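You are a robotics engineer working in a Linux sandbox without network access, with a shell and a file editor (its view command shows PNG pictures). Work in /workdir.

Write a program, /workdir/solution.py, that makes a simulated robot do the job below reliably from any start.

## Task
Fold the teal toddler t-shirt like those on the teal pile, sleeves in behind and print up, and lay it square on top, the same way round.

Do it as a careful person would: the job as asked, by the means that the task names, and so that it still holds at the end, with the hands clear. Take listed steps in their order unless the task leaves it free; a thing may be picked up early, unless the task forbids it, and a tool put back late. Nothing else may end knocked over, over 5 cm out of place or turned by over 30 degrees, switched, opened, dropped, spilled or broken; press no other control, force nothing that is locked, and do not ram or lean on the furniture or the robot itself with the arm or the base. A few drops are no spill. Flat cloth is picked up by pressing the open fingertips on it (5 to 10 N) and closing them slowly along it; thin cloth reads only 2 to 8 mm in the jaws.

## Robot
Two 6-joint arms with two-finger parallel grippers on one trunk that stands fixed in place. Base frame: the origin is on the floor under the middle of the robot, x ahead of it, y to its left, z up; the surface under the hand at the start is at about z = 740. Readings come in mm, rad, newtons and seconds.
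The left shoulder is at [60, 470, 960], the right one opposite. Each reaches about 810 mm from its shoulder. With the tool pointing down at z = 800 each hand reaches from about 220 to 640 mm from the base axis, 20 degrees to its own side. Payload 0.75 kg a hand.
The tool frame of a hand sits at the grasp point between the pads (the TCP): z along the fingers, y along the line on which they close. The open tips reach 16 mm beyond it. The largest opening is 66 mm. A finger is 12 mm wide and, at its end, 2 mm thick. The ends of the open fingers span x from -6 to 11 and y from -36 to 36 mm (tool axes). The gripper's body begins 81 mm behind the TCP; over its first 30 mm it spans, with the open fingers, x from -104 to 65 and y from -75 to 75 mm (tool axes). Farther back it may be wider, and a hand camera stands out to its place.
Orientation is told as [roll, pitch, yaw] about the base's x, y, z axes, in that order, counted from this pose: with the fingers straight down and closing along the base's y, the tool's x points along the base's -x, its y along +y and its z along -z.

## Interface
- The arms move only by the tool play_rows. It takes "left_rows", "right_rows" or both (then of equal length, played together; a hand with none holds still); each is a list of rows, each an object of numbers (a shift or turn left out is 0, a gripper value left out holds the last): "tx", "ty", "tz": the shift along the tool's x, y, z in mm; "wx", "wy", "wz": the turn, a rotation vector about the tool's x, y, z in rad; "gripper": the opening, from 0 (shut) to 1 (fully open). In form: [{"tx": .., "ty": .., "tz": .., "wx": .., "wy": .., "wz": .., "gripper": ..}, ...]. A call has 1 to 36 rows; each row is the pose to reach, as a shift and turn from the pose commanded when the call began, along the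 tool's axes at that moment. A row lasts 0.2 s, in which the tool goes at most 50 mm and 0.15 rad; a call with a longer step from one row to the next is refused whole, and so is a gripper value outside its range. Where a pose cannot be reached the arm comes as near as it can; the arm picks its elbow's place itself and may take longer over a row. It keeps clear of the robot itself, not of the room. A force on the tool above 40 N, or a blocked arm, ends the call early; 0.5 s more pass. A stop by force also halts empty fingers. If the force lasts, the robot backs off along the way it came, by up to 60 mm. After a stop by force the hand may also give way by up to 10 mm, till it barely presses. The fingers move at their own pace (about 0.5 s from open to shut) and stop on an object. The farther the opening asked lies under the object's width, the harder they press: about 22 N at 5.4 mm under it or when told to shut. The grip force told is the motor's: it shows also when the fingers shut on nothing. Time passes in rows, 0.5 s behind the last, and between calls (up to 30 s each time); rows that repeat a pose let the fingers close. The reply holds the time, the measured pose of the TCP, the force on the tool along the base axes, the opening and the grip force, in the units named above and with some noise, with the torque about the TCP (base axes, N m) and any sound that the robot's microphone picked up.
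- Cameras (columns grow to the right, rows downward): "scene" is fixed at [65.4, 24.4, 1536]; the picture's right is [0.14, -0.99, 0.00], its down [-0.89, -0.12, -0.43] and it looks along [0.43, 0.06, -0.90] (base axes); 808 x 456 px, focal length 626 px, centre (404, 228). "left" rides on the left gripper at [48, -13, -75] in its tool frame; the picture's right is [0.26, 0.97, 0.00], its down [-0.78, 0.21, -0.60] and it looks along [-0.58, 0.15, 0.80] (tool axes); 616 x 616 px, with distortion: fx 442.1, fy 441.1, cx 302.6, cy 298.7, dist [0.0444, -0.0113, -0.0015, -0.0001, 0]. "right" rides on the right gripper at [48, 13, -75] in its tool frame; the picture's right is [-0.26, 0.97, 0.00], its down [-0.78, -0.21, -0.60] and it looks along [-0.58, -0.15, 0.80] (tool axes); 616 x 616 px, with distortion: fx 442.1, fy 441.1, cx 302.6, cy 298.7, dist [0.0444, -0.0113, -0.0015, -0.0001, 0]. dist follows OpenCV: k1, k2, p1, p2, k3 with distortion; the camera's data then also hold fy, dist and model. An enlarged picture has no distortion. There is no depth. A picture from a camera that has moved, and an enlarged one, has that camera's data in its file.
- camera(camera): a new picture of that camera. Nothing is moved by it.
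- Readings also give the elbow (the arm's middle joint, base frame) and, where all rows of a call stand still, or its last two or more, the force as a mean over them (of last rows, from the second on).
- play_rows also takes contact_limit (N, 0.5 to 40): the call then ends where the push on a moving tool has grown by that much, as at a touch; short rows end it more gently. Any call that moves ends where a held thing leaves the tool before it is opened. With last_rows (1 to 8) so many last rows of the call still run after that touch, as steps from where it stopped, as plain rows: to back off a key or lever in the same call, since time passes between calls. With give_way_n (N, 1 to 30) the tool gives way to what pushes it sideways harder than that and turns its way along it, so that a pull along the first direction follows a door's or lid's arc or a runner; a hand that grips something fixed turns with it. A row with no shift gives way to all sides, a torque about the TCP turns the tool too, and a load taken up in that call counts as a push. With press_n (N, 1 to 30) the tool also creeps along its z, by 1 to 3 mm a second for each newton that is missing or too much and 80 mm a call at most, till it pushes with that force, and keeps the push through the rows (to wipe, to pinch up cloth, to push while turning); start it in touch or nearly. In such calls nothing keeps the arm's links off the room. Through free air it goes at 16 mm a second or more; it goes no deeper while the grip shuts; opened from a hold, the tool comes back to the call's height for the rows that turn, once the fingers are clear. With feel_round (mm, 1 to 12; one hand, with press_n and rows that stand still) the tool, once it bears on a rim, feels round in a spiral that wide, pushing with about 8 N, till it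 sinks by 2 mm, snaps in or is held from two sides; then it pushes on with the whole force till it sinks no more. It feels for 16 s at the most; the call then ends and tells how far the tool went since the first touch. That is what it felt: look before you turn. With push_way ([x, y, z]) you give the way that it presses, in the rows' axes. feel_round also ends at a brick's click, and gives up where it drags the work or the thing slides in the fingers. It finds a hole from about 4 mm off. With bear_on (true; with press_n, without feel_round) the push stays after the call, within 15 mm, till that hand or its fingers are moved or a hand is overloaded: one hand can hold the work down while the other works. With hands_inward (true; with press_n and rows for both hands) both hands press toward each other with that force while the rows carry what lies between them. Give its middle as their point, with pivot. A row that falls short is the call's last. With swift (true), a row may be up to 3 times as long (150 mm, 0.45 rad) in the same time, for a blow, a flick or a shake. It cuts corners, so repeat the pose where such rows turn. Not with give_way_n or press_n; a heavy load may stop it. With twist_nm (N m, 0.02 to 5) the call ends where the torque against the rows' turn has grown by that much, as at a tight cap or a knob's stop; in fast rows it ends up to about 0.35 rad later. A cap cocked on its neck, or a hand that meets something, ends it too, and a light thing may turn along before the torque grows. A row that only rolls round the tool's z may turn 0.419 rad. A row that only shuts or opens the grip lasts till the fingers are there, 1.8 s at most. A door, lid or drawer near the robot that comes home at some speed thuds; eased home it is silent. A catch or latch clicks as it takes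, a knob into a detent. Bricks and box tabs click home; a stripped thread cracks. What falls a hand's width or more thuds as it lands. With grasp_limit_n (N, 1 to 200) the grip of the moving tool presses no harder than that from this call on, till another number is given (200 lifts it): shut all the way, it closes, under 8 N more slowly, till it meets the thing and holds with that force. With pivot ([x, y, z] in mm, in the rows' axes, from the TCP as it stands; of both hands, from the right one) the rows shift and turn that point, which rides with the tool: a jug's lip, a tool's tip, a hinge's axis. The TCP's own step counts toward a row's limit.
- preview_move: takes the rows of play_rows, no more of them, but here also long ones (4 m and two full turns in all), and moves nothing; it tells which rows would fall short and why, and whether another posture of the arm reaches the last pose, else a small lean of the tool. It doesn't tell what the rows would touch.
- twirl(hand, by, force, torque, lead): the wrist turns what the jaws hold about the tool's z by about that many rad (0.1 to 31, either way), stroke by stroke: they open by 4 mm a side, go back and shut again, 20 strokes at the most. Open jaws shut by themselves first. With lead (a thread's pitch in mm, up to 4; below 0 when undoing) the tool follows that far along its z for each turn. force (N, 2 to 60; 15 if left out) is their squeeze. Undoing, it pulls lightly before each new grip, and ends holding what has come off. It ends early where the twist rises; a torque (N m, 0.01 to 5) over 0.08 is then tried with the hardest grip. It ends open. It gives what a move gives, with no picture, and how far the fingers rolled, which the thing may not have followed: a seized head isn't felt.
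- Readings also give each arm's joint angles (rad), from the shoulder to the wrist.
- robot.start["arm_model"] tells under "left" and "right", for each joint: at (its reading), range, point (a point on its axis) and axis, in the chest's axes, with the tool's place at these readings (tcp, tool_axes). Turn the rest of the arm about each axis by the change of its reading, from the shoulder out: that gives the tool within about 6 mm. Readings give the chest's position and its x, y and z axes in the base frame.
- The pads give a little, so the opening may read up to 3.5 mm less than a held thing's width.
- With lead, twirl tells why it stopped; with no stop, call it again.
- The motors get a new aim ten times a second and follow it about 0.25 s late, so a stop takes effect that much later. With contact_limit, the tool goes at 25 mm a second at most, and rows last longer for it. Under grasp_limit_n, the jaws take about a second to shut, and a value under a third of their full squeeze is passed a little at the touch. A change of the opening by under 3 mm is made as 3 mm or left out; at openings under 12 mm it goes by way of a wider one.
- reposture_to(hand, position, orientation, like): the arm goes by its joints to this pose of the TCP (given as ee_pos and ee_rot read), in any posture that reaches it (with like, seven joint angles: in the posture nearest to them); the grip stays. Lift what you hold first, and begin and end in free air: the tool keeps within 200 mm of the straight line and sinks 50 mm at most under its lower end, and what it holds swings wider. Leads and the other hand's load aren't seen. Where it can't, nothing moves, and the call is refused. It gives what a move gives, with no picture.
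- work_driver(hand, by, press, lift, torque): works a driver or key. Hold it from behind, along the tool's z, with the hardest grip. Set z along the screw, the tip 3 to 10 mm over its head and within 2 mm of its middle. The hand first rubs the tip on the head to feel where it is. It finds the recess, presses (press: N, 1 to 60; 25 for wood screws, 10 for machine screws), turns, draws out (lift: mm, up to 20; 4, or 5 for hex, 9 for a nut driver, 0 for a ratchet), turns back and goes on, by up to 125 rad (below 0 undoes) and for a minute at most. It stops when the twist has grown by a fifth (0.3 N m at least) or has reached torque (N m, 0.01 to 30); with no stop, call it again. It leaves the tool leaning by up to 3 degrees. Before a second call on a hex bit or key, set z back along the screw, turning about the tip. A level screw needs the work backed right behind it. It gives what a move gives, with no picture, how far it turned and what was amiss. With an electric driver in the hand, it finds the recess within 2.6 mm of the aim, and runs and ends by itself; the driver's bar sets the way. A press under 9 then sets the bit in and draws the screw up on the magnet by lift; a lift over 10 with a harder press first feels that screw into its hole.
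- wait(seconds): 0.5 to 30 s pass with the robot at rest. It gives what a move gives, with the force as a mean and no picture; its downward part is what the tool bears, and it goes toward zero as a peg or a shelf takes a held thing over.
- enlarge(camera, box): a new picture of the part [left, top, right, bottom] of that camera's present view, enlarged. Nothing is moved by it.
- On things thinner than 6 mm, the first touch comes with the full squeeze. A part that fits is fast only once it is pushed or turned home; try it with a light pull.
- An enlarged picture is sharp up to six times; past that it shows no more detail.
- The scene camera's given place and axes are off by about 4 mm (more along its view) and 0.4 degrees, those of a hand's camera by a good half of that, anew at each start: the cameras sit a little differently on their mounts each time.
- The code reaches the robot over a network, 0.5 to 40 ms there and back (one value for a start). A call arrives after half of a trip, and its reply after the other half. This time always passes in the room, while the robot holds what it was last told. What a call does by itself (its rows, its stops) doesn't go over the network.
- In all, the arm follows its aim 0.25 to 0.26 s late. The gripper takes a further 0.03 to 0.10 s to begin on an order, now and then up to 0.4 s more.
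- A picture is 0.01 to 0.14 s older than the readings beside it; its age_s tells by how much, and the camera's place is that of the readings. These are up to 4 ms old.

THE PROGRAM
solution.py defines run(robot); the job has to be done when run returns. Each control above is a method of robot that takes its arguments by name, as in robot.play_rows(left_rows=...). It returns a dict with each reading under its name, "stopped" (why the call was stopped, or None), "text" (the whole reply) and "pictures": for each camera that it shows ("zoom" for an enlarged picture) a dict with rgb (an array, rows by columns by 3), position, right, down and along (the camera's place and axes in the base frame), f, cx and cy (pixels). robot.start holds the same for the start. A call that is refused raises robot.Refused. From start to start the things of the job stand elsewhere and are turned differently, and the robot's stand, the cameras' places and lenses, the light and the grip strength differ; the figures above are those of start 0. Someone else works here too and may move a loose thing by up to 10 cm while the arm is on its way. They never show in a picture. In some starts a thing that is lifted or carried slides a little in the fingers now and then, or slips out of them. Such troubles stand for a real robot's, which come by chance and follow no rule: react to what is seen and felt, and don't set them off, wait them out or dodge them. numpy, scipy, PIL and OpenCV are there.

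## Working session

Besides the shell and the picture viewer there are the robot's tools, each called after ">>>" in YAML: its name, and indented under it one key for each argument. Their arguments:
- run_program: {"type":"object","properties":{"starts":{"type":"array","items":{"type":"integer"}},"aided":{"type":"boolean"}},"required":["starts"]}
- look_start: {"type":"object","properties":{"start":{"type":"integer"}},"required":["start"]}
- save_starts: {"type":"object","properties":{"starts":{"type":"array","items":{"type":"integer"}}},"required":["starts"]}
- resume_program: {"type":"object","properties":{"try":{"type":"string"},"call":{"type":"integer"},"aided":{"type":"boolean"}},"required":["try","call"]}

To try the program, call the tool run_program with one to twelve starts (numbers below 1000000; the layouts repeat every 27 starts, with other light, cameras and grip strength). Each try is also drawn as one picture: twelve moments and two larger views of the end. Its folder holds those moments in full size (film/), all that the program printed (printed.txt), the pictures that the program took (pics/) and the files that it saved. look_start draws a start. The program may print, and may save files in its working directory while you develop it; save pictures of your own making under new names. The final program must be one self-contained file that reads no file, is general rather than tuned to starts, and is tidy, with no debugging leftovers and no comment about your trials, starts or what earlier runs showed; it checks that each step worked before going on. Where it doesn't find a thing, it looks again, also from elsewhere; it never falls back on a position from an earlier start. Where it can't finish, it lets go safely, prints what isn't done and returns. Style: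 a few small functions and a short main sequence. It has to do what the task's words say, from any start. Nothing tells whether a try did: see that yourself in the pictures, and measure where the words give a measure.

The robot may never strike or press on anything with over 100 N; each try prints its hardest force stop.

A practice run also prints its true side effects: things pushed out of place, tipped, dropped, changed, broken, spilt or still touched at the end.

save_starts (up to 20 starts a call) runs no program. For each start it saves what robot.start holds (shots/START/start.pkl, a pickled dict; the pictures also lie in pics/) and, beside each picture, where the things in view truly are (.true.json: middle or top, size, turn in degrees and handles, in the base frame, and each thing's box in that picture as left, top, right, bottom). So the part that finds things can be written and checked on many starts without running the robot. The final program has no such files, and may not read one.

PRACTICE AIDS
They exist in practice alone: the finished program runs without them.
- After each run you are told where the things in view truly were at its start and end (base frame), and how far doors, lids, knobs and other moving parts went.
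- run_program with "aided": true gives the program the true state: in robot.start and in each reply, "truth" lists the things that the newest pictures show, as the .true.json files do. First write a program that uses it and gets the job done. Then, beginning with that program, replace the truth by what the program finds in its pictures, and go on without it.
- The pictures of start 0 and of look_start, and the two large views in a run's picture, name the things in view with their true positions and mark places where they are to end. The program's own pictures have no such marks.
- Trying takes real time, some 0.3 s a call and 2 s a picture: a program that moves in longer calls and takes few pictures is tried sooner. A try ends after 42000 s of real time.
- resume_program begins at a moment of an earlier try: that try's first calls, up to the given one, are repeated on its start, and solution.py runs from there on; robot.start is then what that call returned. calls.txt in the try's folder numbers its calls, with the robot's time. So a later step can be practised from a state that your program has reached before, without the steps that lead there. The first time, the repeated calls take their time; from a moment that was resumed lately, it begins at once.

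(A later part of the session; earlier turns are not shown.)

```bash
cd /workdir; diff dev/d_steps_M.py dev/d_steps_N.py | head -220
```

```text
3c3
< Hold = namedtuple("Hold", "edge outward axes bite")
---
> Hold = namedtuple("Hold", "edge outward axes")
5c5,8
< OVERHANG = 8
---
> BITE, OVERHANG = 26, 8
> SCOOP_LEAN = 24
> SCOOP = [(-18, 56), (10, 36), (28, 0)]
> SCOOP_PRESS = 2
15,18c18,21
<     middle = {hand: hold.edge + hold.outward * (OVERHANG - hold.bite) / 2 for hand, hold in holds.items()}
<     hover = 10 + 2 * shape.heights[1]
<     arms.move({hand: [Way(middle[hand] + 70 * UP, hold.axes, hold.bite + OVERHANG),
<                       Way(middle[hand] + hover * UP, step=25)] for hand, hold in holds.items()})
---
>     opening = BITE + OVERHANG
>     middle = {hand: hold.edge + hold.outward * (OVERHANG - BITE) / 2 for hand, hold in holds.items()}
>     arms.move({hand: [Way(middle[hand] + 60 * UP, hold.axes, opening), Way(middle[hand] + 16 * UP, step=25)]
>                for hand, hold in holds.items()})
21,27c24,26
<     spot = {hand: middle[hand] + shift[hand] + arms.lag(hand) * (1, 1, 0) for hand in holds}
<     arms.move({hand: [Way(spot[hand] + (hover - 4) * UP), Way(spot[hand] - 12 * UP, step=10), Way()] for hand in holds})
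<     for _ in range(2):
<         light = [hand for hand in holds if arms.pressing(hand) < 10.5]
<         if light:
<             arms.move({hand: [Way(arms.aim[hand].tip - 5 * UP), Way()] for hand in light})
<     arms.move({hand: [Way(arms.aim[hand].tip - hold.outward * (hold.bite + OVERHANG) / 2, opening=0, step=4.5), Way()]
---
>     down = {hand: middle[hand] + shift[hand] + arms.lag(hand) * (1, 1, 0) - 12 * UP for hand in holds}
>     arms.move({hand: [Way(down[hand] + 24 * UP), Way(down[hand], step=10), Way()] for hand in holds})
>     arms.move({hand: [Way(down[hand] - hold.outward * opening / 2, opening=0, step=4.5), Way()]
29c28
<     check_held(arms, holds, 1)
---
>     check_held(arms, holds, 0.5)
33,35c32,49
< def facing_out(frame, side, forward=16):
<     """A hand that closes along the frame's u and leans away from the other hand."""
<     return downward(np.clip((frame.yaw + 90) % 180 - 90 + side * 90, -97, 97), forward)
---
> def scoop(arms, frame, holds):
>     """Get the outer fingers under all the layers of an edge and close them. Returns how far off the edges were."""
>     def way(hand, stage, height, step):
>         (depth, opening), hold = SCOOP[stage], holds[hand]
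>         axes = lean(hold.axes, hold.outward, SCOOP_LEAN)
>         to_middle = -axes[:, 1] * np.sign(axes[:, 1] @ hold.outward) * opening / 2
>         return Way(hold.edge + shift[hand] - depth * hold.outward + height * UP + to_middle, axes, opening, step)
> 
>     shift = {hand: np.zeros(3) for hand in holds}
>     arms.move({hand: [way(hand, 0, 80, 45), way(hand, 0, 18, 25)] for hand in holds})
>     check_unmoved(arms, BUNDLE, frame)
>     shift = {hand: edge_shift(arms, hand, hold.edge, hold.outward, (6, 12)) for hand, hold in holds.items()}
>     arms.move({hand: [way(hand, 0, 14, 25), way(hand, 0, -10, 10), Way()] for hand in holds})
>     level = {hand: -10 - arms.lag(hand)[2] - SCOOP_PRESS for hand in holds}
>     arms.move({hand: [way(hand, 0, level[hand], 10), way(hand, 1, level[hand], 6)] for hand in holds})
>     arms.move({hand: [way(hand, 2, level[hand], 1), Way(), Way()] for hand in holds})
>     check_held(arms, holds, 0.5)
>     return shift
38c52
< def slide(arms, start, goal, spots, forward=19, opening=50):
---
> def slide(arms, start, goal, spots):
42c56
<         return Way(frame.at(u, v, height), downward(frame.yaw + yaw, forward), opening, step)
---
>         return Way(frame.at(u, v, height), downward(frame.yaw + yaw, 19), 50, step)
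90,93c104,106
<     def make_room(self, arms, shape, frame):
<         """Push the pile aside if it lies where this shape is to go."""
<         outline = np.array([frame.at(u, v) for u, v in shape.outline])
<         self.frame = self.frame or spot_pile(arms, self.shape)
---
>     def make_room(self, arms, outline):
>         """Push the pile aside if it lies in the way of this outline."""
>         self.spot(arms)
97d109
<             self.spot(arms)
104c116
<             place = np.array([np.clip(self.frame.place[0] - 60, 348, 360), -140])
---
>             place = np.array([np.clip(self.frame.place[0], 330, 385), -160])
106c118
<             self.push(arms, Frame(place, np.clip(-np.degrees(np.arctan2(dx, dy)), -5, 18)))
---
>             self.push(arms, Frame(place, np.clip(-np.degrees(np.arctan2(dx, dy)), -15, 15)))
114a127
>             self.push(arms, self.home)
116c129
<             if self.frame.close_to(self.home, 32, 18):
---
>             if self.frame.close_to(self.home, 25, 15):
118d130
<             self.push(arms, self.home)
125,129c137,139
< HEM_INSET = 15
< LAND_SHORT = 22
< ONE_HAND_TURN = False
< FOLD_BITE, FOLD_INSET, FOLD_LEAN = 32, 20, 8
< LAY_BEYOND, LAY_DIP = 20, 12
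---
> LAND_PAST_HEM = 16
> GRIP_INSET = 38
> LAY_DRAG = 8
142c152
<             pile.make_room(arms, FLAT, goal)
---
>             pile.make_room(arms, np.array([goal.at(u, v)[:2] for u, v in FLAT.outline]))
152c162
<     cuff = Hold(shirt.at(255, side * 212), outward, lean(downward(shirt.yaw + side * 32), outward, 3), 26)
---
>     cuff = Hold(shirt.at(255, side * 212), outward, lean(downward(shirt.yaw + side * 32), outward, 3))
154c164
<     start, end = cuff.edge - cuff.bite * outward + shift, shirt.at(SLEEVE_LANDING, 0) + shift
---
>     start, end = cuff.edge - BITE * outward + shift, shirt.at(SLEEVE_LANDING, 0) + shift
165,166c175,176
< def centre(arms, strip, pile):
<     """Slide the strip to where both hands reach its hem and its collar."""
---
> def draw_near(arms, strip):
>     """Slide the folded strip to where both hands reach its shoulders."""
169,171c179,180
<         yaw = np.clip(strip.yaw, -10, 10)
<         goal = Frame((284 + abs(yaw), -200 * heading(yaw)[1]), yaw)
<         if strip.close_to(goal, 22, 5) and strip.place[0] > goal.place[0] - 14:
---
>         (x, y, _), yaw = strip.at(SHIRT_LENGTH, 0), strip.yaw
>         if x < 598 and abs(y) < 12 and abs(yaw) < 8:
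173,175c182,185
<         pile.make_room(arms, STRIP, goal)
<         far = 1 if strip.at(250, 0)[1] > 0 else -1
<         slide(arms, strip, goal, both(lambda side: (250 if side == far else 80, side * 45, side * 65)))
---
>         yaw = np.clip(yaw, -4, 4)
>         goal = Frame(np.array([588, 0, 0]) - SHIRT_LENGTH * heading(yaw), yaw)
>         far = 1 if y > 0 else -1
>         slide(arms, strip, goal, both(lambda side: (280 if side == far else 90, side * 45, side * 60)))
181c191
<     """Lift the hem and lay it on the shoulders."""
---
>     """Lift the shoulders and lay them on the hem, which turns the print up."""
183,198c193,211
<     strip, back, bite = found.frame, found.frame.axis(180), 26
<     v = HALF_WIDTH * found.scale[1] - HEM_INSET
<     hem = -(edge_offset(found.rim, strip.at(0, 0), back, 70) or 0)
<     shift = pinch(arms, STRIP, strip, both(lambda side: Hold(strip.at(hem, side * v), back,
<                                                              lean(facing_out(strip, side), back, 2), bite)))
<     for_hands = Frame(strip.at(hem, 0) + np.mean(list(shift.values()), 0), strip.yaw)
< 
<     def way(side, u, height, step=20, wider=2):
<         return Way(for_hands.at(u, side * (v + wider), height), facing_out(strip, side), step=step)
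< 
<     top = bite + 10
<     arms.move(both(lambda side: [way(side, bite, 12), way(side, top, 70, 25), way(side, top, 210)]))
<     check_held(arms, SIDE, 0.5)
<     arms.picture("scene")
<     neck = 493 - np.mean([arms.felt(hand).tip[2] - TABLE for hand in SIDE]) - 8
<     end = neck - LAND_SHORT
---
>     strip, slope = found.frame, 22.6
>     v = HALF_WIDTH * found.scale[1] - 8
>     u = 388 - (v - 62) * np.tan(np.radians(slope))
>     holds = both(lambda side: Hold(strip.at(u, side * v), strip.axis(side * slope),
>                                    lean(downward(strip.yaw + side * (90 + slope), 26), strip.axis(side * slope), 6)))
>     shift = pinch(arms, STRIP, strip, holds)
>     strip_for_hands = Frame(strip.place + np.mean(list(shift.values()), 0)[:2], strip.yaw)
> 
>     def way(side, u, height, swing, opening=0, step=20, wider=0):
>         return Way(strip_for_hands.at(u, side * (v - 8 + wider), height),
>                    downward(strip.yaw + side * (90 + slope * swing), 22 + 4 * swing), opening, step)
> 
>     top = u - 34
>     arms.move(both(lambda side: [way(side, u - 24, 12, 1), way(side, top, 70, 0.7, step=25), way(side, top, 210, 0)]))
>     check_held(arms, SIDE, 0.3)
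>     hem = top - 247
>     rim = Plan(arms.picture("scene"), strip.at(hem, 0), 120, STRIP.heights, 2).rim()
>     hem += edge_offset(rim, strip.at(hem, 0), strip.axis(180), 70, 50) or 0
>     end = hem + LAND_PAST_HEM
200,201c213,215
<     arms.move(both(lambda side: [way(side, blend(top, end, share), height) for share, height in arc]))
<     arms.move(both(lambda side: [Way(opening=22), way(side, end + 25, 20, 15, 8), way(side, end + 25, 80, 45, 8)]))
---
>     arms.move(both(lambda side: [way(side, blend(top, end, share), height, -share) for share, height in arc]))
>     arms.move(both(lambda side: [Way(opening=22), way(side, end - 30, 20, -1, 22, 15, 12),
>                                  way(side, end - 30, 80, -1, 22, 45, 12)]))
203c217,228
<     return see(arms, BUNDLE, Frame(strip.at(hem + neck - 90, 0), strip.yaw)).frame
---
>     return see_bundle(arms, Frame(strip.at(hem + 94, 0), strip.yaw + 180)).frame
> 
> 
> def see_bundle(arms, expected):
>     """The folded shirt, with u pointing away from its print and so to its collar."""
>     found = see(arms, BUNDLE, expected, turn=44)
>     if len(found.motif) < 300:
>         raise Trouble("the print does not show")
>     dx, dy = found.frame.place - found.motif.mean(0)
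>     quarters = round(wrap(np.degrees(np.arctan2(dy, dx)) - found.frame.yaw) / 90)
>     return found._replace(frame=Frame(found.frame.place, wrap(found.frame.yaw + 90 * quarters)),
>                           scale=found.scale[::-1] if quarters % 2 else found.scale)
207,208c232
<     """Turn the folded shirt on the table till its collar points to the robot."""
<     ready = Frame((360, 122), 170)
---
>     """Turn the folded shirt on the table, a quarter at a time, till its collar points away from the robot."""
210,211c234,235
<         bundle = see(arms, BUNDLE, bundle, turn=44).frame
<         if bundle.close_to(ready, 35, 12):
---
>         bundle = see_bundle(arms, bundle).frame
>         if bundle.close_to(Frame((358, 130), 0), 45, 12):
213,221c237,241
<         turn = wrap(ready.yaw - bundle.yaw)
<         if ONE_HAND_TURN:
<             goal = Frame(ready.place, bundle.yaw + turn * 0.999)
<             slide(arms, bundle, goal, {"left": (0, 0, -45 - turn / 2 - bundle.yaw)}, 0, 66)
<         else:
<             goal = Frame((385, 30), bundle.yaw + turn / 2) if abs(turn) > 100 else ready
```

```bash
cd /workdir; python3 dev/g.py 025 all 'fold_in_half' 4 400 150
```

```text
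(no output)
```

View /workdir/m.png

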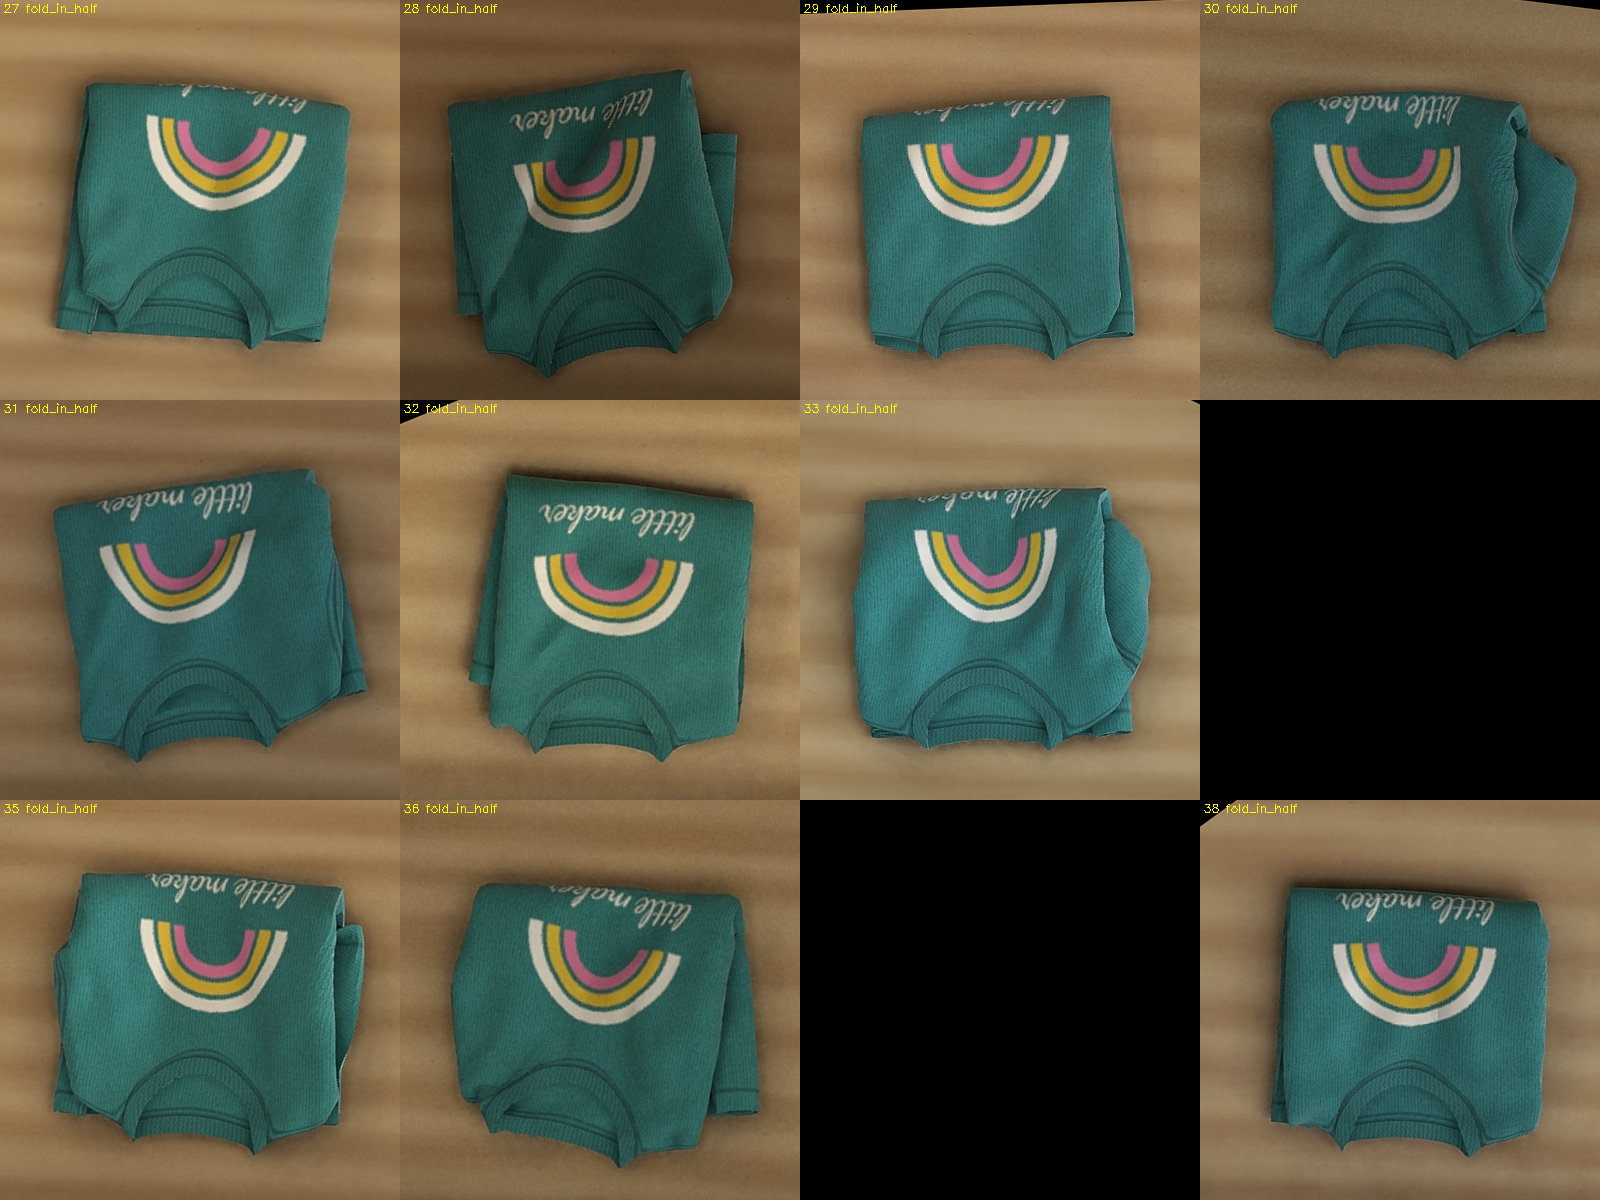

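```bash
cd /workdir; python3 dev/g.py 025 all '*lay_on_pile.see_bundle.see:0' 4 400 150; for s in 34 37; do tail -5 runs/025_start$s/log.txt | cut -c1-250; done
```

```text
#70 t=124.8 put_back.push.push_pile R [ 498 -379  890] e=[ -2  -3 -20] F=[-2  0 -7] g=65.9/0  
#71 t=127.9 put_back.spot.spot_pile.look_down R [ 394 -294  890] e=[ 4 -4 -1] F=[-12  -7  -1] g=65.9/0  
#72 pic right put_back.spot.spot_pile.look_down teal t:[416.0, -15.0, 747.0],None c=[[229.0, -98.0, 747.0], [214.0, 34.0, 747.0]] n=[586.0, 1.0, 742.0] folded:[423.0, -278.0, 770.0],-56.0 folded:[425.0, -287.0, 750.0],-59.0
   find pile [0.78 1.  ] exp [ 420. -279.] 30 -> [ 423. -283.] 31.8 size [176. 163.]
#73 t=129.6 let_go L [340 400 950] e=[-1  0 -1] F=[ 4 -1  0] g=30.0/0 R [ 394 -294  890] e=[ 4 -4 -1] F=[-15  -8  -2] g=30.0/0  
#54 pic left fold_in_half.pinch.edge_shift
   edge None
TROUBLE fold_in_half.pinch.edge_shift the cloth's edge is not where it was
#55 t=84.6 let_go L [571  94 890] e=[ -4   0 -22] F=[ 1  0 -6] g=30.0/0 R [592 -63 890] e=[ -2  -3 -28] F=[-1  0 -5] g=30.0/0  
#57 t=89.1 let_go L [340 400 950] e=[ 2 -1 -3] F=[10 -2  0] g=30.0/0 R [ 340 -400  950] e=[ 2  2 -1] F=[ 8  2 -2] g=30.0/0  
```

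View /workdir/m.png

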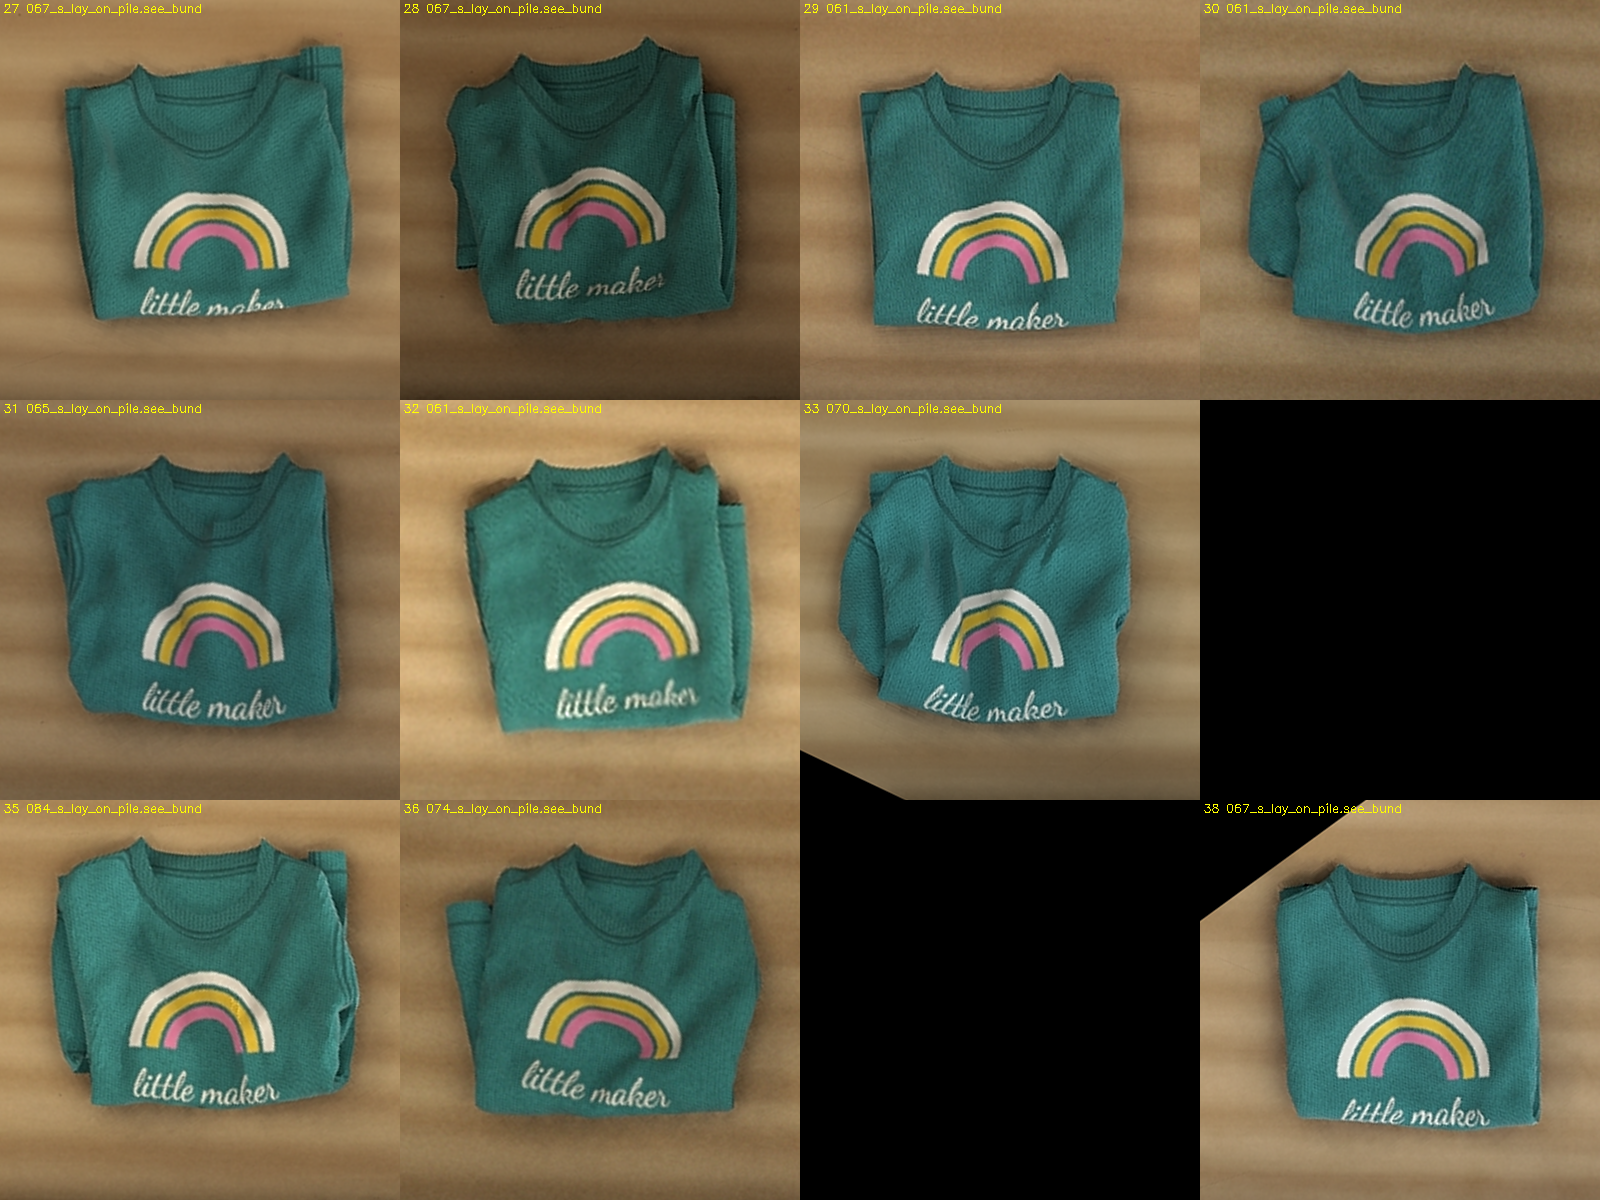

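```bash
cd /workdir; python3 dev/g.py 025 27,30,33,35,37,38 '*l_fold_in_half.pinch.edge_shift:0,*r_fold_in_half.pinch.edge_shift:0' 4 400 150; grep -A14 'fold_in_half.pinch ' runs/025_start30/log.txt | head -40 | cut -c1-220
```

```text
#29 t=45.7 fold_in_half.pinch L [577  74 756] e=[-1  1  3] F=[-22  13   5] g=34.0/0 R [567 -87 756] e=[-1 -4  1] F=[-17 -11   3] g=34.4/0  
#30 pic scene fold_in_half.pinch.check_unmoved teal t:[412.0, 10.0, 747.0],None c=[[202.0, -54.0, 749.0], [222.0, 100.0, 746.0]] n=[589.0, -3.0, 742.0]
   find shirt with both sleeves in [0.89 1.  ] exp [203.  17.] -4 -> [202.  17.] -3.6 size [389. 184.]
#31 pic left fold_in_half.pinch.edge_shift
   edge 1.9
#32 pic right fold_in_half.pinch.edge_shift
   edge -6.9
#33 t=47.6 fold_in_half.pinch L [580  74 728] e=[ 1 -4  8] F=[ 7 -4  3] g=34.0/0 R [562 -80 728] e=[ 2 -1 11] F=[-19 -13  12] g=34.0/0  
#34 t=49.2 fold_in_half.pinch L [564  69 728] e=[ 8 -1  8] F=[ 22 -11   3] g=2.3/24 R [547 -73 728] e=[12 -2 10] F=[19  7  7] g=1.9/9  
#35 t=52.1 fold_in_half L [549  73 950] e=[ -3   0 -22] F=[-4  2 -8] g=2.3/24 R [540 -79 950] e=[-1  1 -1] F=[-22 -13  -6] g=1.6/9  
#36 pic scene fold_in_half teal t:[472.0, 2.0, 819.0],None c=[[301.0, -61.0, 750.0], [329.0, 92.0, 746.0]] n=[557.0, 4.0, 951.0]
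   edge -4.8
#37 t=56.4 fold_in_half L [314  88 762] e=[ 3 -2  5] F=[ 5 -5  3] g=2.2/24 R [304 -64 762] e=[5 1 5] F=[3 3 4] g=1.6/8  
#38 t=58.3 fold_in_half L [285 102 820] e=[ -3   4 -10] F=[-2  3 -7] g=22.2/0 R [274 -74 820] e=[ -2  -6 -14] F=[-2 -3 -6] g=21.7/0  
#40 pic scene fold_in_half.see_bundle.see teal t:[398.0, 11.0, 753.0],None c=[[304.0, -73.0, 755.0], [313.0, 90.0, 746.0]] n=[299.0, 20.0, 748.0] folded:[339.0, -520.0, 770.0],-61.0 folded:[339.0, -513.0, 750.0],-63.0
   find folded shirt [0.99 0.97] exp [389.   5.] 176 -> [382.   5.] 180.8 size [181. 202.] motif 1072 [-28. -15.]
#42 pic scene turn_round.see_bundle.see teal t:[398.0, 11.0, 753.0],None c=[[304.0, -73.0, 755.0], [313.0, 90.0, 746.0]] n=[299.0, 20.0, 748.0] folded:[339.0, -520.0, 770.0],-61.0 folded:[339.0, -513.0, 750.0],-63.0
   find folded shirt [0.99 0.97] exp [382.   5.] -179 -> [382.   5.] -179.3 size [180. 203.] motif 1036 [-27. -15.]
#43 t=65.1 turn_round.slide L [334  48 730] e=[ 2 -3 11] F=[-6 11  8] g=48.2/0 R [429 -38 730] e=[ 4  2 12] F=[15 13 14] g=49.2/1  
#44 t=69.1 turn_round.slide L [428  78 830] e=[ -4   2 -16] F=[-6  3 -6] g=50.4/0 R [342 -18 830] e=[ -4  -7 -21] F=[-1 -3 -7] g=48.8/0  
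#46 pic scene turn_round.see_bundle.see teal t:[397.0, 14.0, 752.0],None c=[[306.0, 102.0, 755.0], [460.0, 104.0, 746.0]] n=[396.0, 113.0, 746.0] folded:[339.0, -520.0, 770.0],-61.0 folded:[339.0, -513.0, 750.0],-63.0
   find folded shirt [0.99 0.98] exp [385.  30.] 91 -> [387.  17.] 97.2 size [179. 200.] motif 988 [-29. -14.]
#47 t=76.0 turn_round.slide L [337  57 730] e=[ 4 -3 11] F=[ 2 -1  8] g=50.3/0 R [437 -23 730] e=[ 4  2 12] F=[13 12 14] g=49.0/0  
```

View /workdir/m.png

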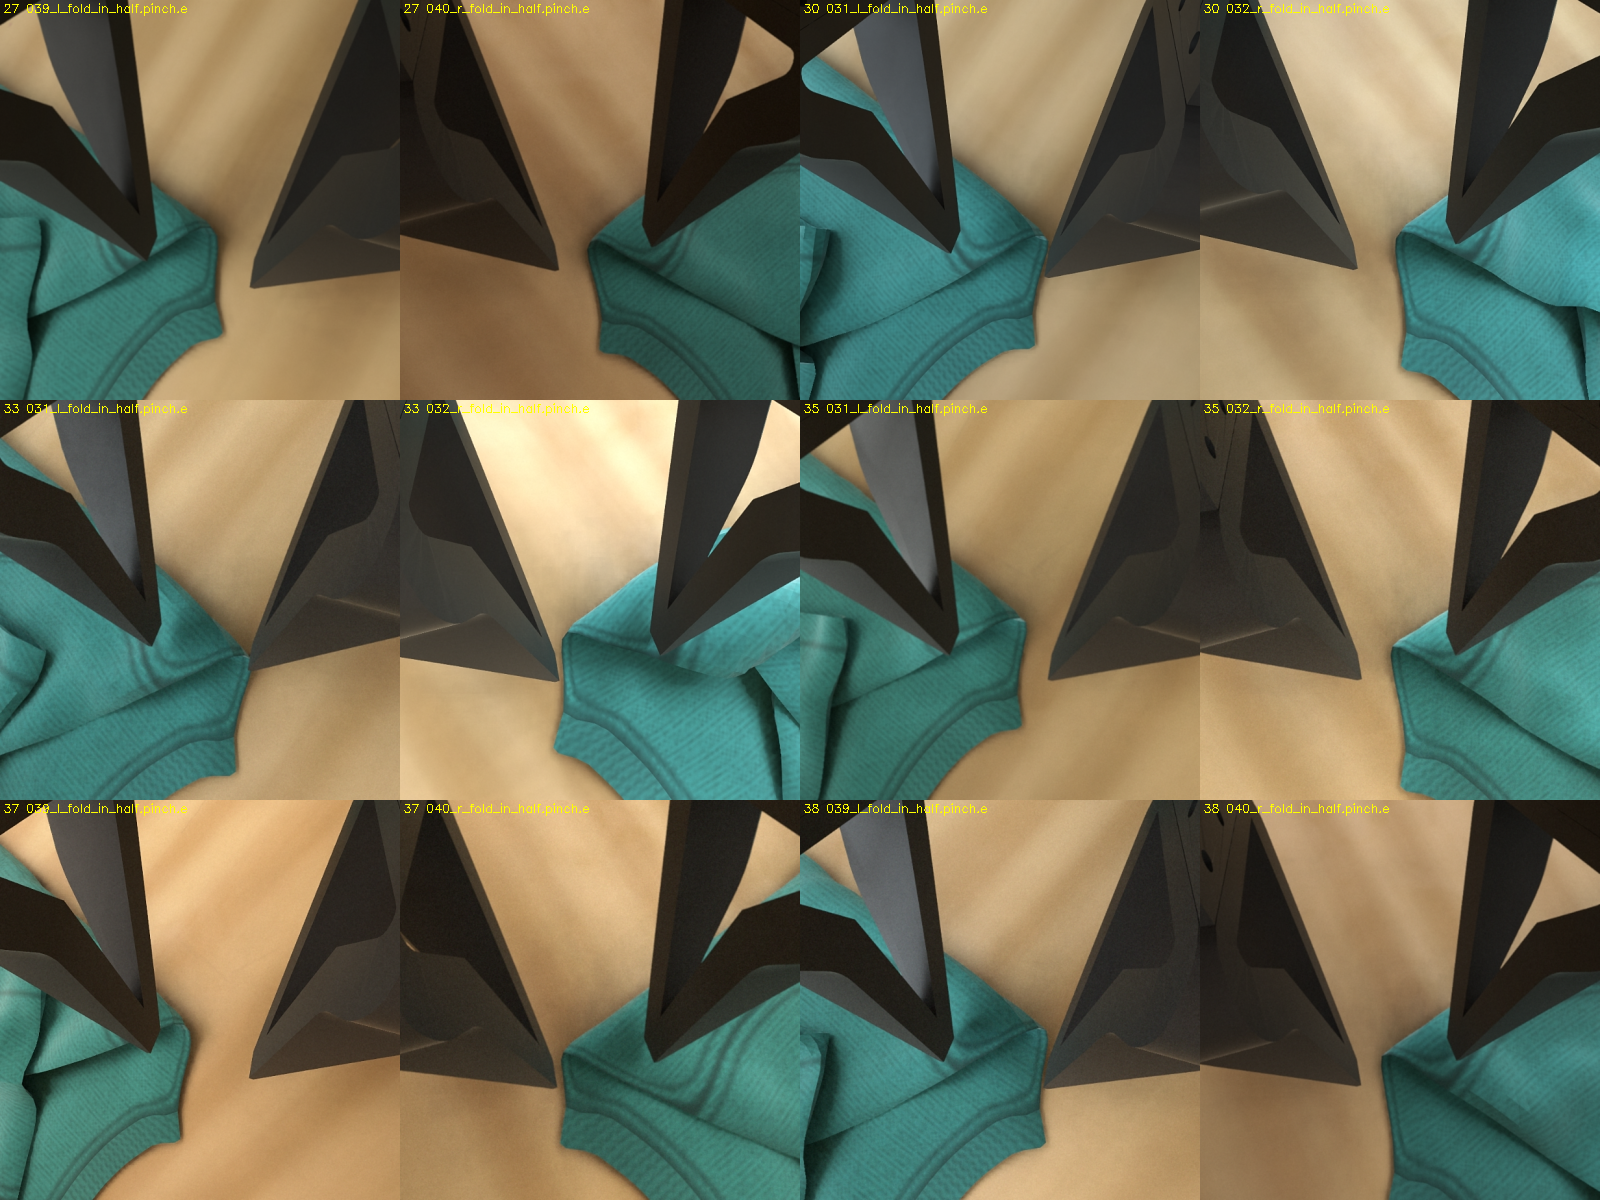

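```bash
cd /workdir; for s in 27 28 29 30 31 32 33 35 36 37 38; do echo $s; grep -E 't=[0-9.]+ fold_in_half(.pinch)? ' runs/025_start$s/log.txt | sed -n '2,4p' | cut -c1-200; done; grep -hE 't=[0-9.]+ (fold_in_half|lay_on_pile).*(carry)' runs/034_start21[6-9]/log.txt | cut -c1-200
```

```text
27
#41 t=61.3 fold_in_half.pinch L [571  82 728] e=[7 1 9] F=[-25  15   9] g=34.3/0 R [561 -74 728] e=[ 1  2 10] F=[-18 -12   9] g=33.2/0  
#42 t=62.9 fold_in_half.pinch L [555  76 728] e=[11  3  9] F=[ 22 -10   5] g=2.4/15 R [545 -66 728] e=[ 9  1 11] F=[18  8  6] g=3.0/16  
#43 t=65.8 fold_in_half L [546  83 950] e=[ -3   0 -21] F=[-8  4 -7] g=1.9/14 R [537 -67 950] e=[ -4   0 -21] F=[-2 -1 -6] g=2.7/15  
28
#41 t=69.6 fold_in_half.pinch L [551  82 728] e=[ 3 -2 15] F=[-15  10  11] g=34.6/0 R [569 -75 728] e=[ 3  4 16] F=[-19 -12  13] g=32.7/0  
#42 t=71.1 fold_in_half.pinch L [535  75 728] e=[13 -1 16] F=[19 -9  8] g=3.3/30 R [553 -69 728] e=[13  3 17] F=[20  9  7] g=2.3/16  
#43 t=74.1 fold_in_half L [530  76 950] e=[ 0 -1 -3] F=[-20  13  -6] g=3.0/29 R [535 -69 950] e=[ -2   1 -13] F=[-9 -6 -6] g=2.0/17  
29
#33 t=46.5 fold_in_half.pinch L [577  79 728] e=[ 5 -1 15] F=[-19  12  12] g=33.3/0 R [582 -71 728] e=[-1  4 10] F=[-14 -10   8] g=35.4/0  
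#34 t=48.0 fold_in_half.pinch L [562  73 728] e=[13 -1 16] F=[ 23 -12   7] g=2.4/33 R [566 -64 728] e=[7 1 9] F=[18  9  4] g=2.0/16  
#35 t=51.0 fold_in_half L [556  76 950] e=[ -2  -1 -21] F=[-6  4 -7] g=2.4/34 R [551 -66 950] e=[ -2   1 -18] F=[-4 -2 -6] g=2.0/16  
30
#33 t=47.6 fold_in_half.pinch L [580  74 728] e=[ 1 -4  8] F=[ 7 -4  3] g=34.0/0 R [562 -80 728] e=[ 2 -1 11] F=[-19 -13  12] g=34.0/0  
#34 t=49.2 fold_in_half.pinch L [564  69 728] e=[ 8 -1  8] F=[ 22 -11   3] g=2.3/24 R [547 -73 728] e=[12 -2 10] F=[19  7  7] g=1.9/9  
#35 t=52.1 fold_in_half L [549  73 950] e=[ -3   0 -22] F=[-4  2 -8] g=2.3/24 R [540 -79 950] e=[-1  1 -1] F=[-22 -13  -6] g=1.6/9  
31
#37 t=63.2 fold_in_half.pinch L [561  86 728] e=[ 4 -4 15] F=[-7  6 11] g=33.1/0 R [565 -76 728] e=[ 9  1 21] F=[ 4  0 12] g=33.8/0  
#38 t=64.7 fold_in_half.pinch L [546  78 728] e=[13 -2 15] F=[20 -8  6] g=3.2/21 R [548 -71 728] e=[15  1 22] F=[21  9 10] g=2.2/20  
#39 t=67.8 fold_in_half L [529  82 950] e=[-2 -3 -4] F=[-19  12  -6] g=2.9/20 R [545 -76 950] e=[ -1   0 -16] F=[-7 -4 -7] g=1.8/20  
32
#33 t=47.1 fold_in_half.pinch L [576  94 728] e=[ 2 -7 18] F=[-16   9  13] g=34.3/1 R [565 -74 728] e=[ 4  5 21] F=[-16 -11  15] g=34.6/1  
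#34 t=48.6 fold_in_half.pinch L [560  87 728] e=[12 -4 20] F=[19 -9  9] g=3.0/28 R [549 -68 728] e=[14  4 22] F=[22 11  9] g=2.6/33  
#35 t=51.5 fold_in_half L [541  86 950] e=[-2 -2 -1] F=[-18  10  -5] g=3.0/28 R [546 -67 950] e=[  0   1 -19] F=[-9 -4 -7] g=2.3/33  
33
#33 t=45.9 fold_in_half.pinch L [575  75 728] e=[ 4 -5 15] F=[11 -4 12] g=33.6/0 R [567 -83 728] e=[ 3  3 15] F=[-14  -8  12] g=34.9/0  
#34 t=47.4 fold_in_half.pinch L [559  70 728] e=[11 -3 16] F=[ 20 -10   6] g=3.4/33 R [552 -75 728] e=[13 -1 16] F=[19 10  7] g=0.0/10  
#38 t=55.1 fold_in_half.pinch L [591  69 756] e=[ 3 -4  7] F=[ 5 -2  3] g=33.4/0 R [576 -87 756] e=[-1 -4  2] F=[-15 -10   4] g=33.0/0  
35
#33 t=53.2 fold_in_half.pinch L [564  84 728] e=[ 2 -1  8] F=[-18  12  10] g=34.5/0 R [551 -73 728] e=[ 3  3 13] F=[-14 -10  12] g=34.2/1  
#34 t=54.7 fold_in_half.pinch L [548  79 728] e=[9 0 7] F=[18 -8  5] g=0.0/2 R [536 -65 728] e=[12  3 15] F=[19 10  9] g=2.9/19  
#38 t=62.4 fold_in_half.pinch L [580  90 756] e=[0 1 2] F=[-17  11   4] g=33.0/0 R [573 -76 756] e=[-1 -2  1] F=[-21 -13   4] g=33.8/0  
36
#41 t=66.9 fold_in_half.pinch L [569  73 728] e=[13  6 22] F=[-11  12  18] g=32.7/0 R [550 -76 728] e=[ 3  2 10] F=[1 0 7] g=35.2/0  
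#42 t=68.4 fold_in_half.pinch L [552  69 728] e=[18  1 23] F=[22 -8 10] g=2.3/20 R [536 -67 728] e=[10  0 10] F=[16  7  4] g=2.3/25  
#43 t=71.4 fold_in_half L [547  76 950] e=[ -2  -1 -19] F=[-7  4 -7] g=2.1/20 R [528 -71 950] e=[-2  3 -1] F=[-15 -10  -4] g=2.3/25  
37
#41 t=64.4 fold_in_half.pinch L [554  74 728] e=[2 0 7] F=[-1  2  4] g=34.4/0 R [586 -77 728] e=[ 6  7 21] F=[14  8 13] g=33.2/2  
#42 t=65.9 fold_in_half.pinch L [538  67 728] e=[6 1 3] F=[17 -8  2] g=0.0/18 R [570 -71 728] e=[13  3 21] F=[20 10  9] g=2.0/17  
#46 t=74.3 fold_in_half.pinch L [570  94 756] e=[-2  1  6] F=[-14   9   4] g=33.0/0 R [592 -63 756] e=[3 1 7] F=[4 2 3] g=33.0/0  
38
#41 t=65.6 fold_in_half.pinch L [570  86 728] e=[ 4 -5 16] F=[-13   8  11] g=35.5/1 R [573 -77 728] e=[ 5  4 19] F=[-10  -7  12] g=34.7/0  
#42 t=67.1 fold_in_half.pinch L [555  78 728] e=[14 -1 17] F=[18 -7  8] g=2.4/20 R [557 -72 728] e=[13  2 19] F=[19  9 10] g=2.7/20  
#43 t=70.0 fold_in_half L [540  80 950] e=[ -2   0 -15] F=[-9  5 -6] g=2.2/20 R [552 -73 950] e=[ -2   0 -23] F=[-1 -1 -6] g=2.6/20  
#80 t=117.6 fold_in_half.carry L [595  48 760] e=[ 0 -3  6] F=[ 7 -5  2] g=3.1/22 R [586 -76 760] e=[1 3 7] F=[3 3 3] g=4.1/33  
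#122 t=189.4 lay_on_pile.carry L [392 209 988] e=[  0   0 -13] F=[ 0  0 -8] g=2.9/33 R [354  65 989] e=[  1  -2 -22] F=[ 2  0 -7] g=6.0/25  
#125 t=194.3 lay_on_pile.carry L [445 -50 988] e=[0 3 2] F=[-16  19  -7] g=2.7/33 R [ 456 -196  989] e=[  0   1 -11] F=[ 8  6 -2] g=6.0/25  
#127 t=199.1 lay_on_pile.carry L [268 -69 797] e=[  4   4 -13] F=[  9 -19  -4] g=2.7/33 R [ 277 -216  797] e=[ 0  0 -1] F=[ 8  7 -5] g=6.1/25  
#130 t=204.0 lay_on_pile.carry L [445 -50 988] e=[  0  -1 -22] F=[ 19 -23   5] g=2.7/33 R [ 456 -196  989] e=[-2 -1 -5] F=[-8 -2 -6] g=6.0/25  
#132 t=205.3 lay_on_pile.carry L [435 -37 988] e=[  2  -3 -21] F=[ 16 -20   2] g=2.7/33 R [ 446 -183  989] e=[ 1 -2 -5] F=[10  4  3] g=6.0/25  
#134 t=210.1 lay_on_pile.carry L [258 -56 797] e=[  3   4 -16] F=[  8 -18  -4] g=2.7/33 R [ 267 -203  797] e=[ 1  0 -2] F=[ 8  7 -4] g=6.1/25  
#79 t=119.3 fold_in_half.carry L [594  61 760] e=[ 1 -4  5] F=[ 5 -4  4] g=3.2/33 R [596 -65 760] e=[0 3 5] F=[1 1 2] g=3.6/32  
#126 t=201.2 lay_on_pile.carry L [380 189 987] e=[ -3   1 -11] F=[-2  0 -8] g=6.0/26 R [346  60 979] e=[ -1  -1 -23] F=[ 0  0 -7] g=6.0/20  
#129 t=205.8 lay_on_pile.carry L [434 -58 987] e=[-2  2  3] F=[-17  21  -9] g=6.0/26 R [ 434 -191  979] e=[ 0  4 -6] F=[12  9  0] g=6.0/22  
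#131 t=210.4 lay_on_pile.carry L [256 -61 797] e=[ 7  2 -5] F=[  9 -16   0] g=6.0/26 R [ 264 -194  797] e=[ 4  0 -2] F=[ 8  8 -4] g=6.0/21  
#79 t=122.8 fold_in_half.carry L [593  58 760] e=[ 2 -3  7] F=[ 6 -5  4] g=3.9/28 R [589 -67 760] e=[1 4 8] F=[3 2 4] g=3.4/27  
#120 t=195.2 lay_on_pile.carry L [371 194 985] e=[ -1   2 -14] F=[ 2 -1 -8] g=6.5/26 R [351  60 986] e=[  1  -1 -21] F=[ 9 15  1] g=7.3/10  
#123 t=200.1 lay_on_pile.carry L [442 -52 985] e=[1 2 0] F=[-17  20  -8] g=6.2/26 R [ 474 -183  986] e=[ -1   1 -10] F=[-3  0 -6] g=7.3/8  
#125 t=204.7 lay_on_pile.carry L [271 -96 797] e=[6 0 4] F=[ 3 -6  4] g=6.2/25 R [ 302 -227  797] e=[ 0  0 -3] F=[ 8  5 -4] g=7.3/9  
#79 t=115.7 fold_in_half.carry L [587  65 760] e=[-1 -5  8] F=[ 6 -6  4] g=3.3/22 R [588 -65 760] e=[-1  2  4] F=[-7 -5  4] g=3.4/33  
#119 t=186.3 lay_on_pile.carry L [363 196 979] e=[ -1   1 -12] F=[-2  1 -9] g=5.0/33 R [338  57 978] e=[  1  -1 -24] F=[-1 -3 -8] g=6.8/14  
#122 t=191.2 lay_on_pile.carry L [423 -65 979] e=[0 2 2] F=[-17  21  -8] g=5.0/32 R [ 420 -207  978] e=[ 2  3 -8] F=[11  8  0] g=6.8/13  
#124 t=195.8 lay_on_pile.carry L [253 -53 797] e=[ 3  2 -9] F=[  8 -17  -3] g=5.0/33 R [ 251 -196  797] e=[ 3 -1 -2] F=[ 7  9 -3] g=6.8/13  
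```

```bash
cd /workdir; python3 dev/g.py 025 27,30,33,35,36,38 '*s_fold_in_half.see:0,*s_fold_in_half:0' 4 400 230
```

```text
(no output)
```

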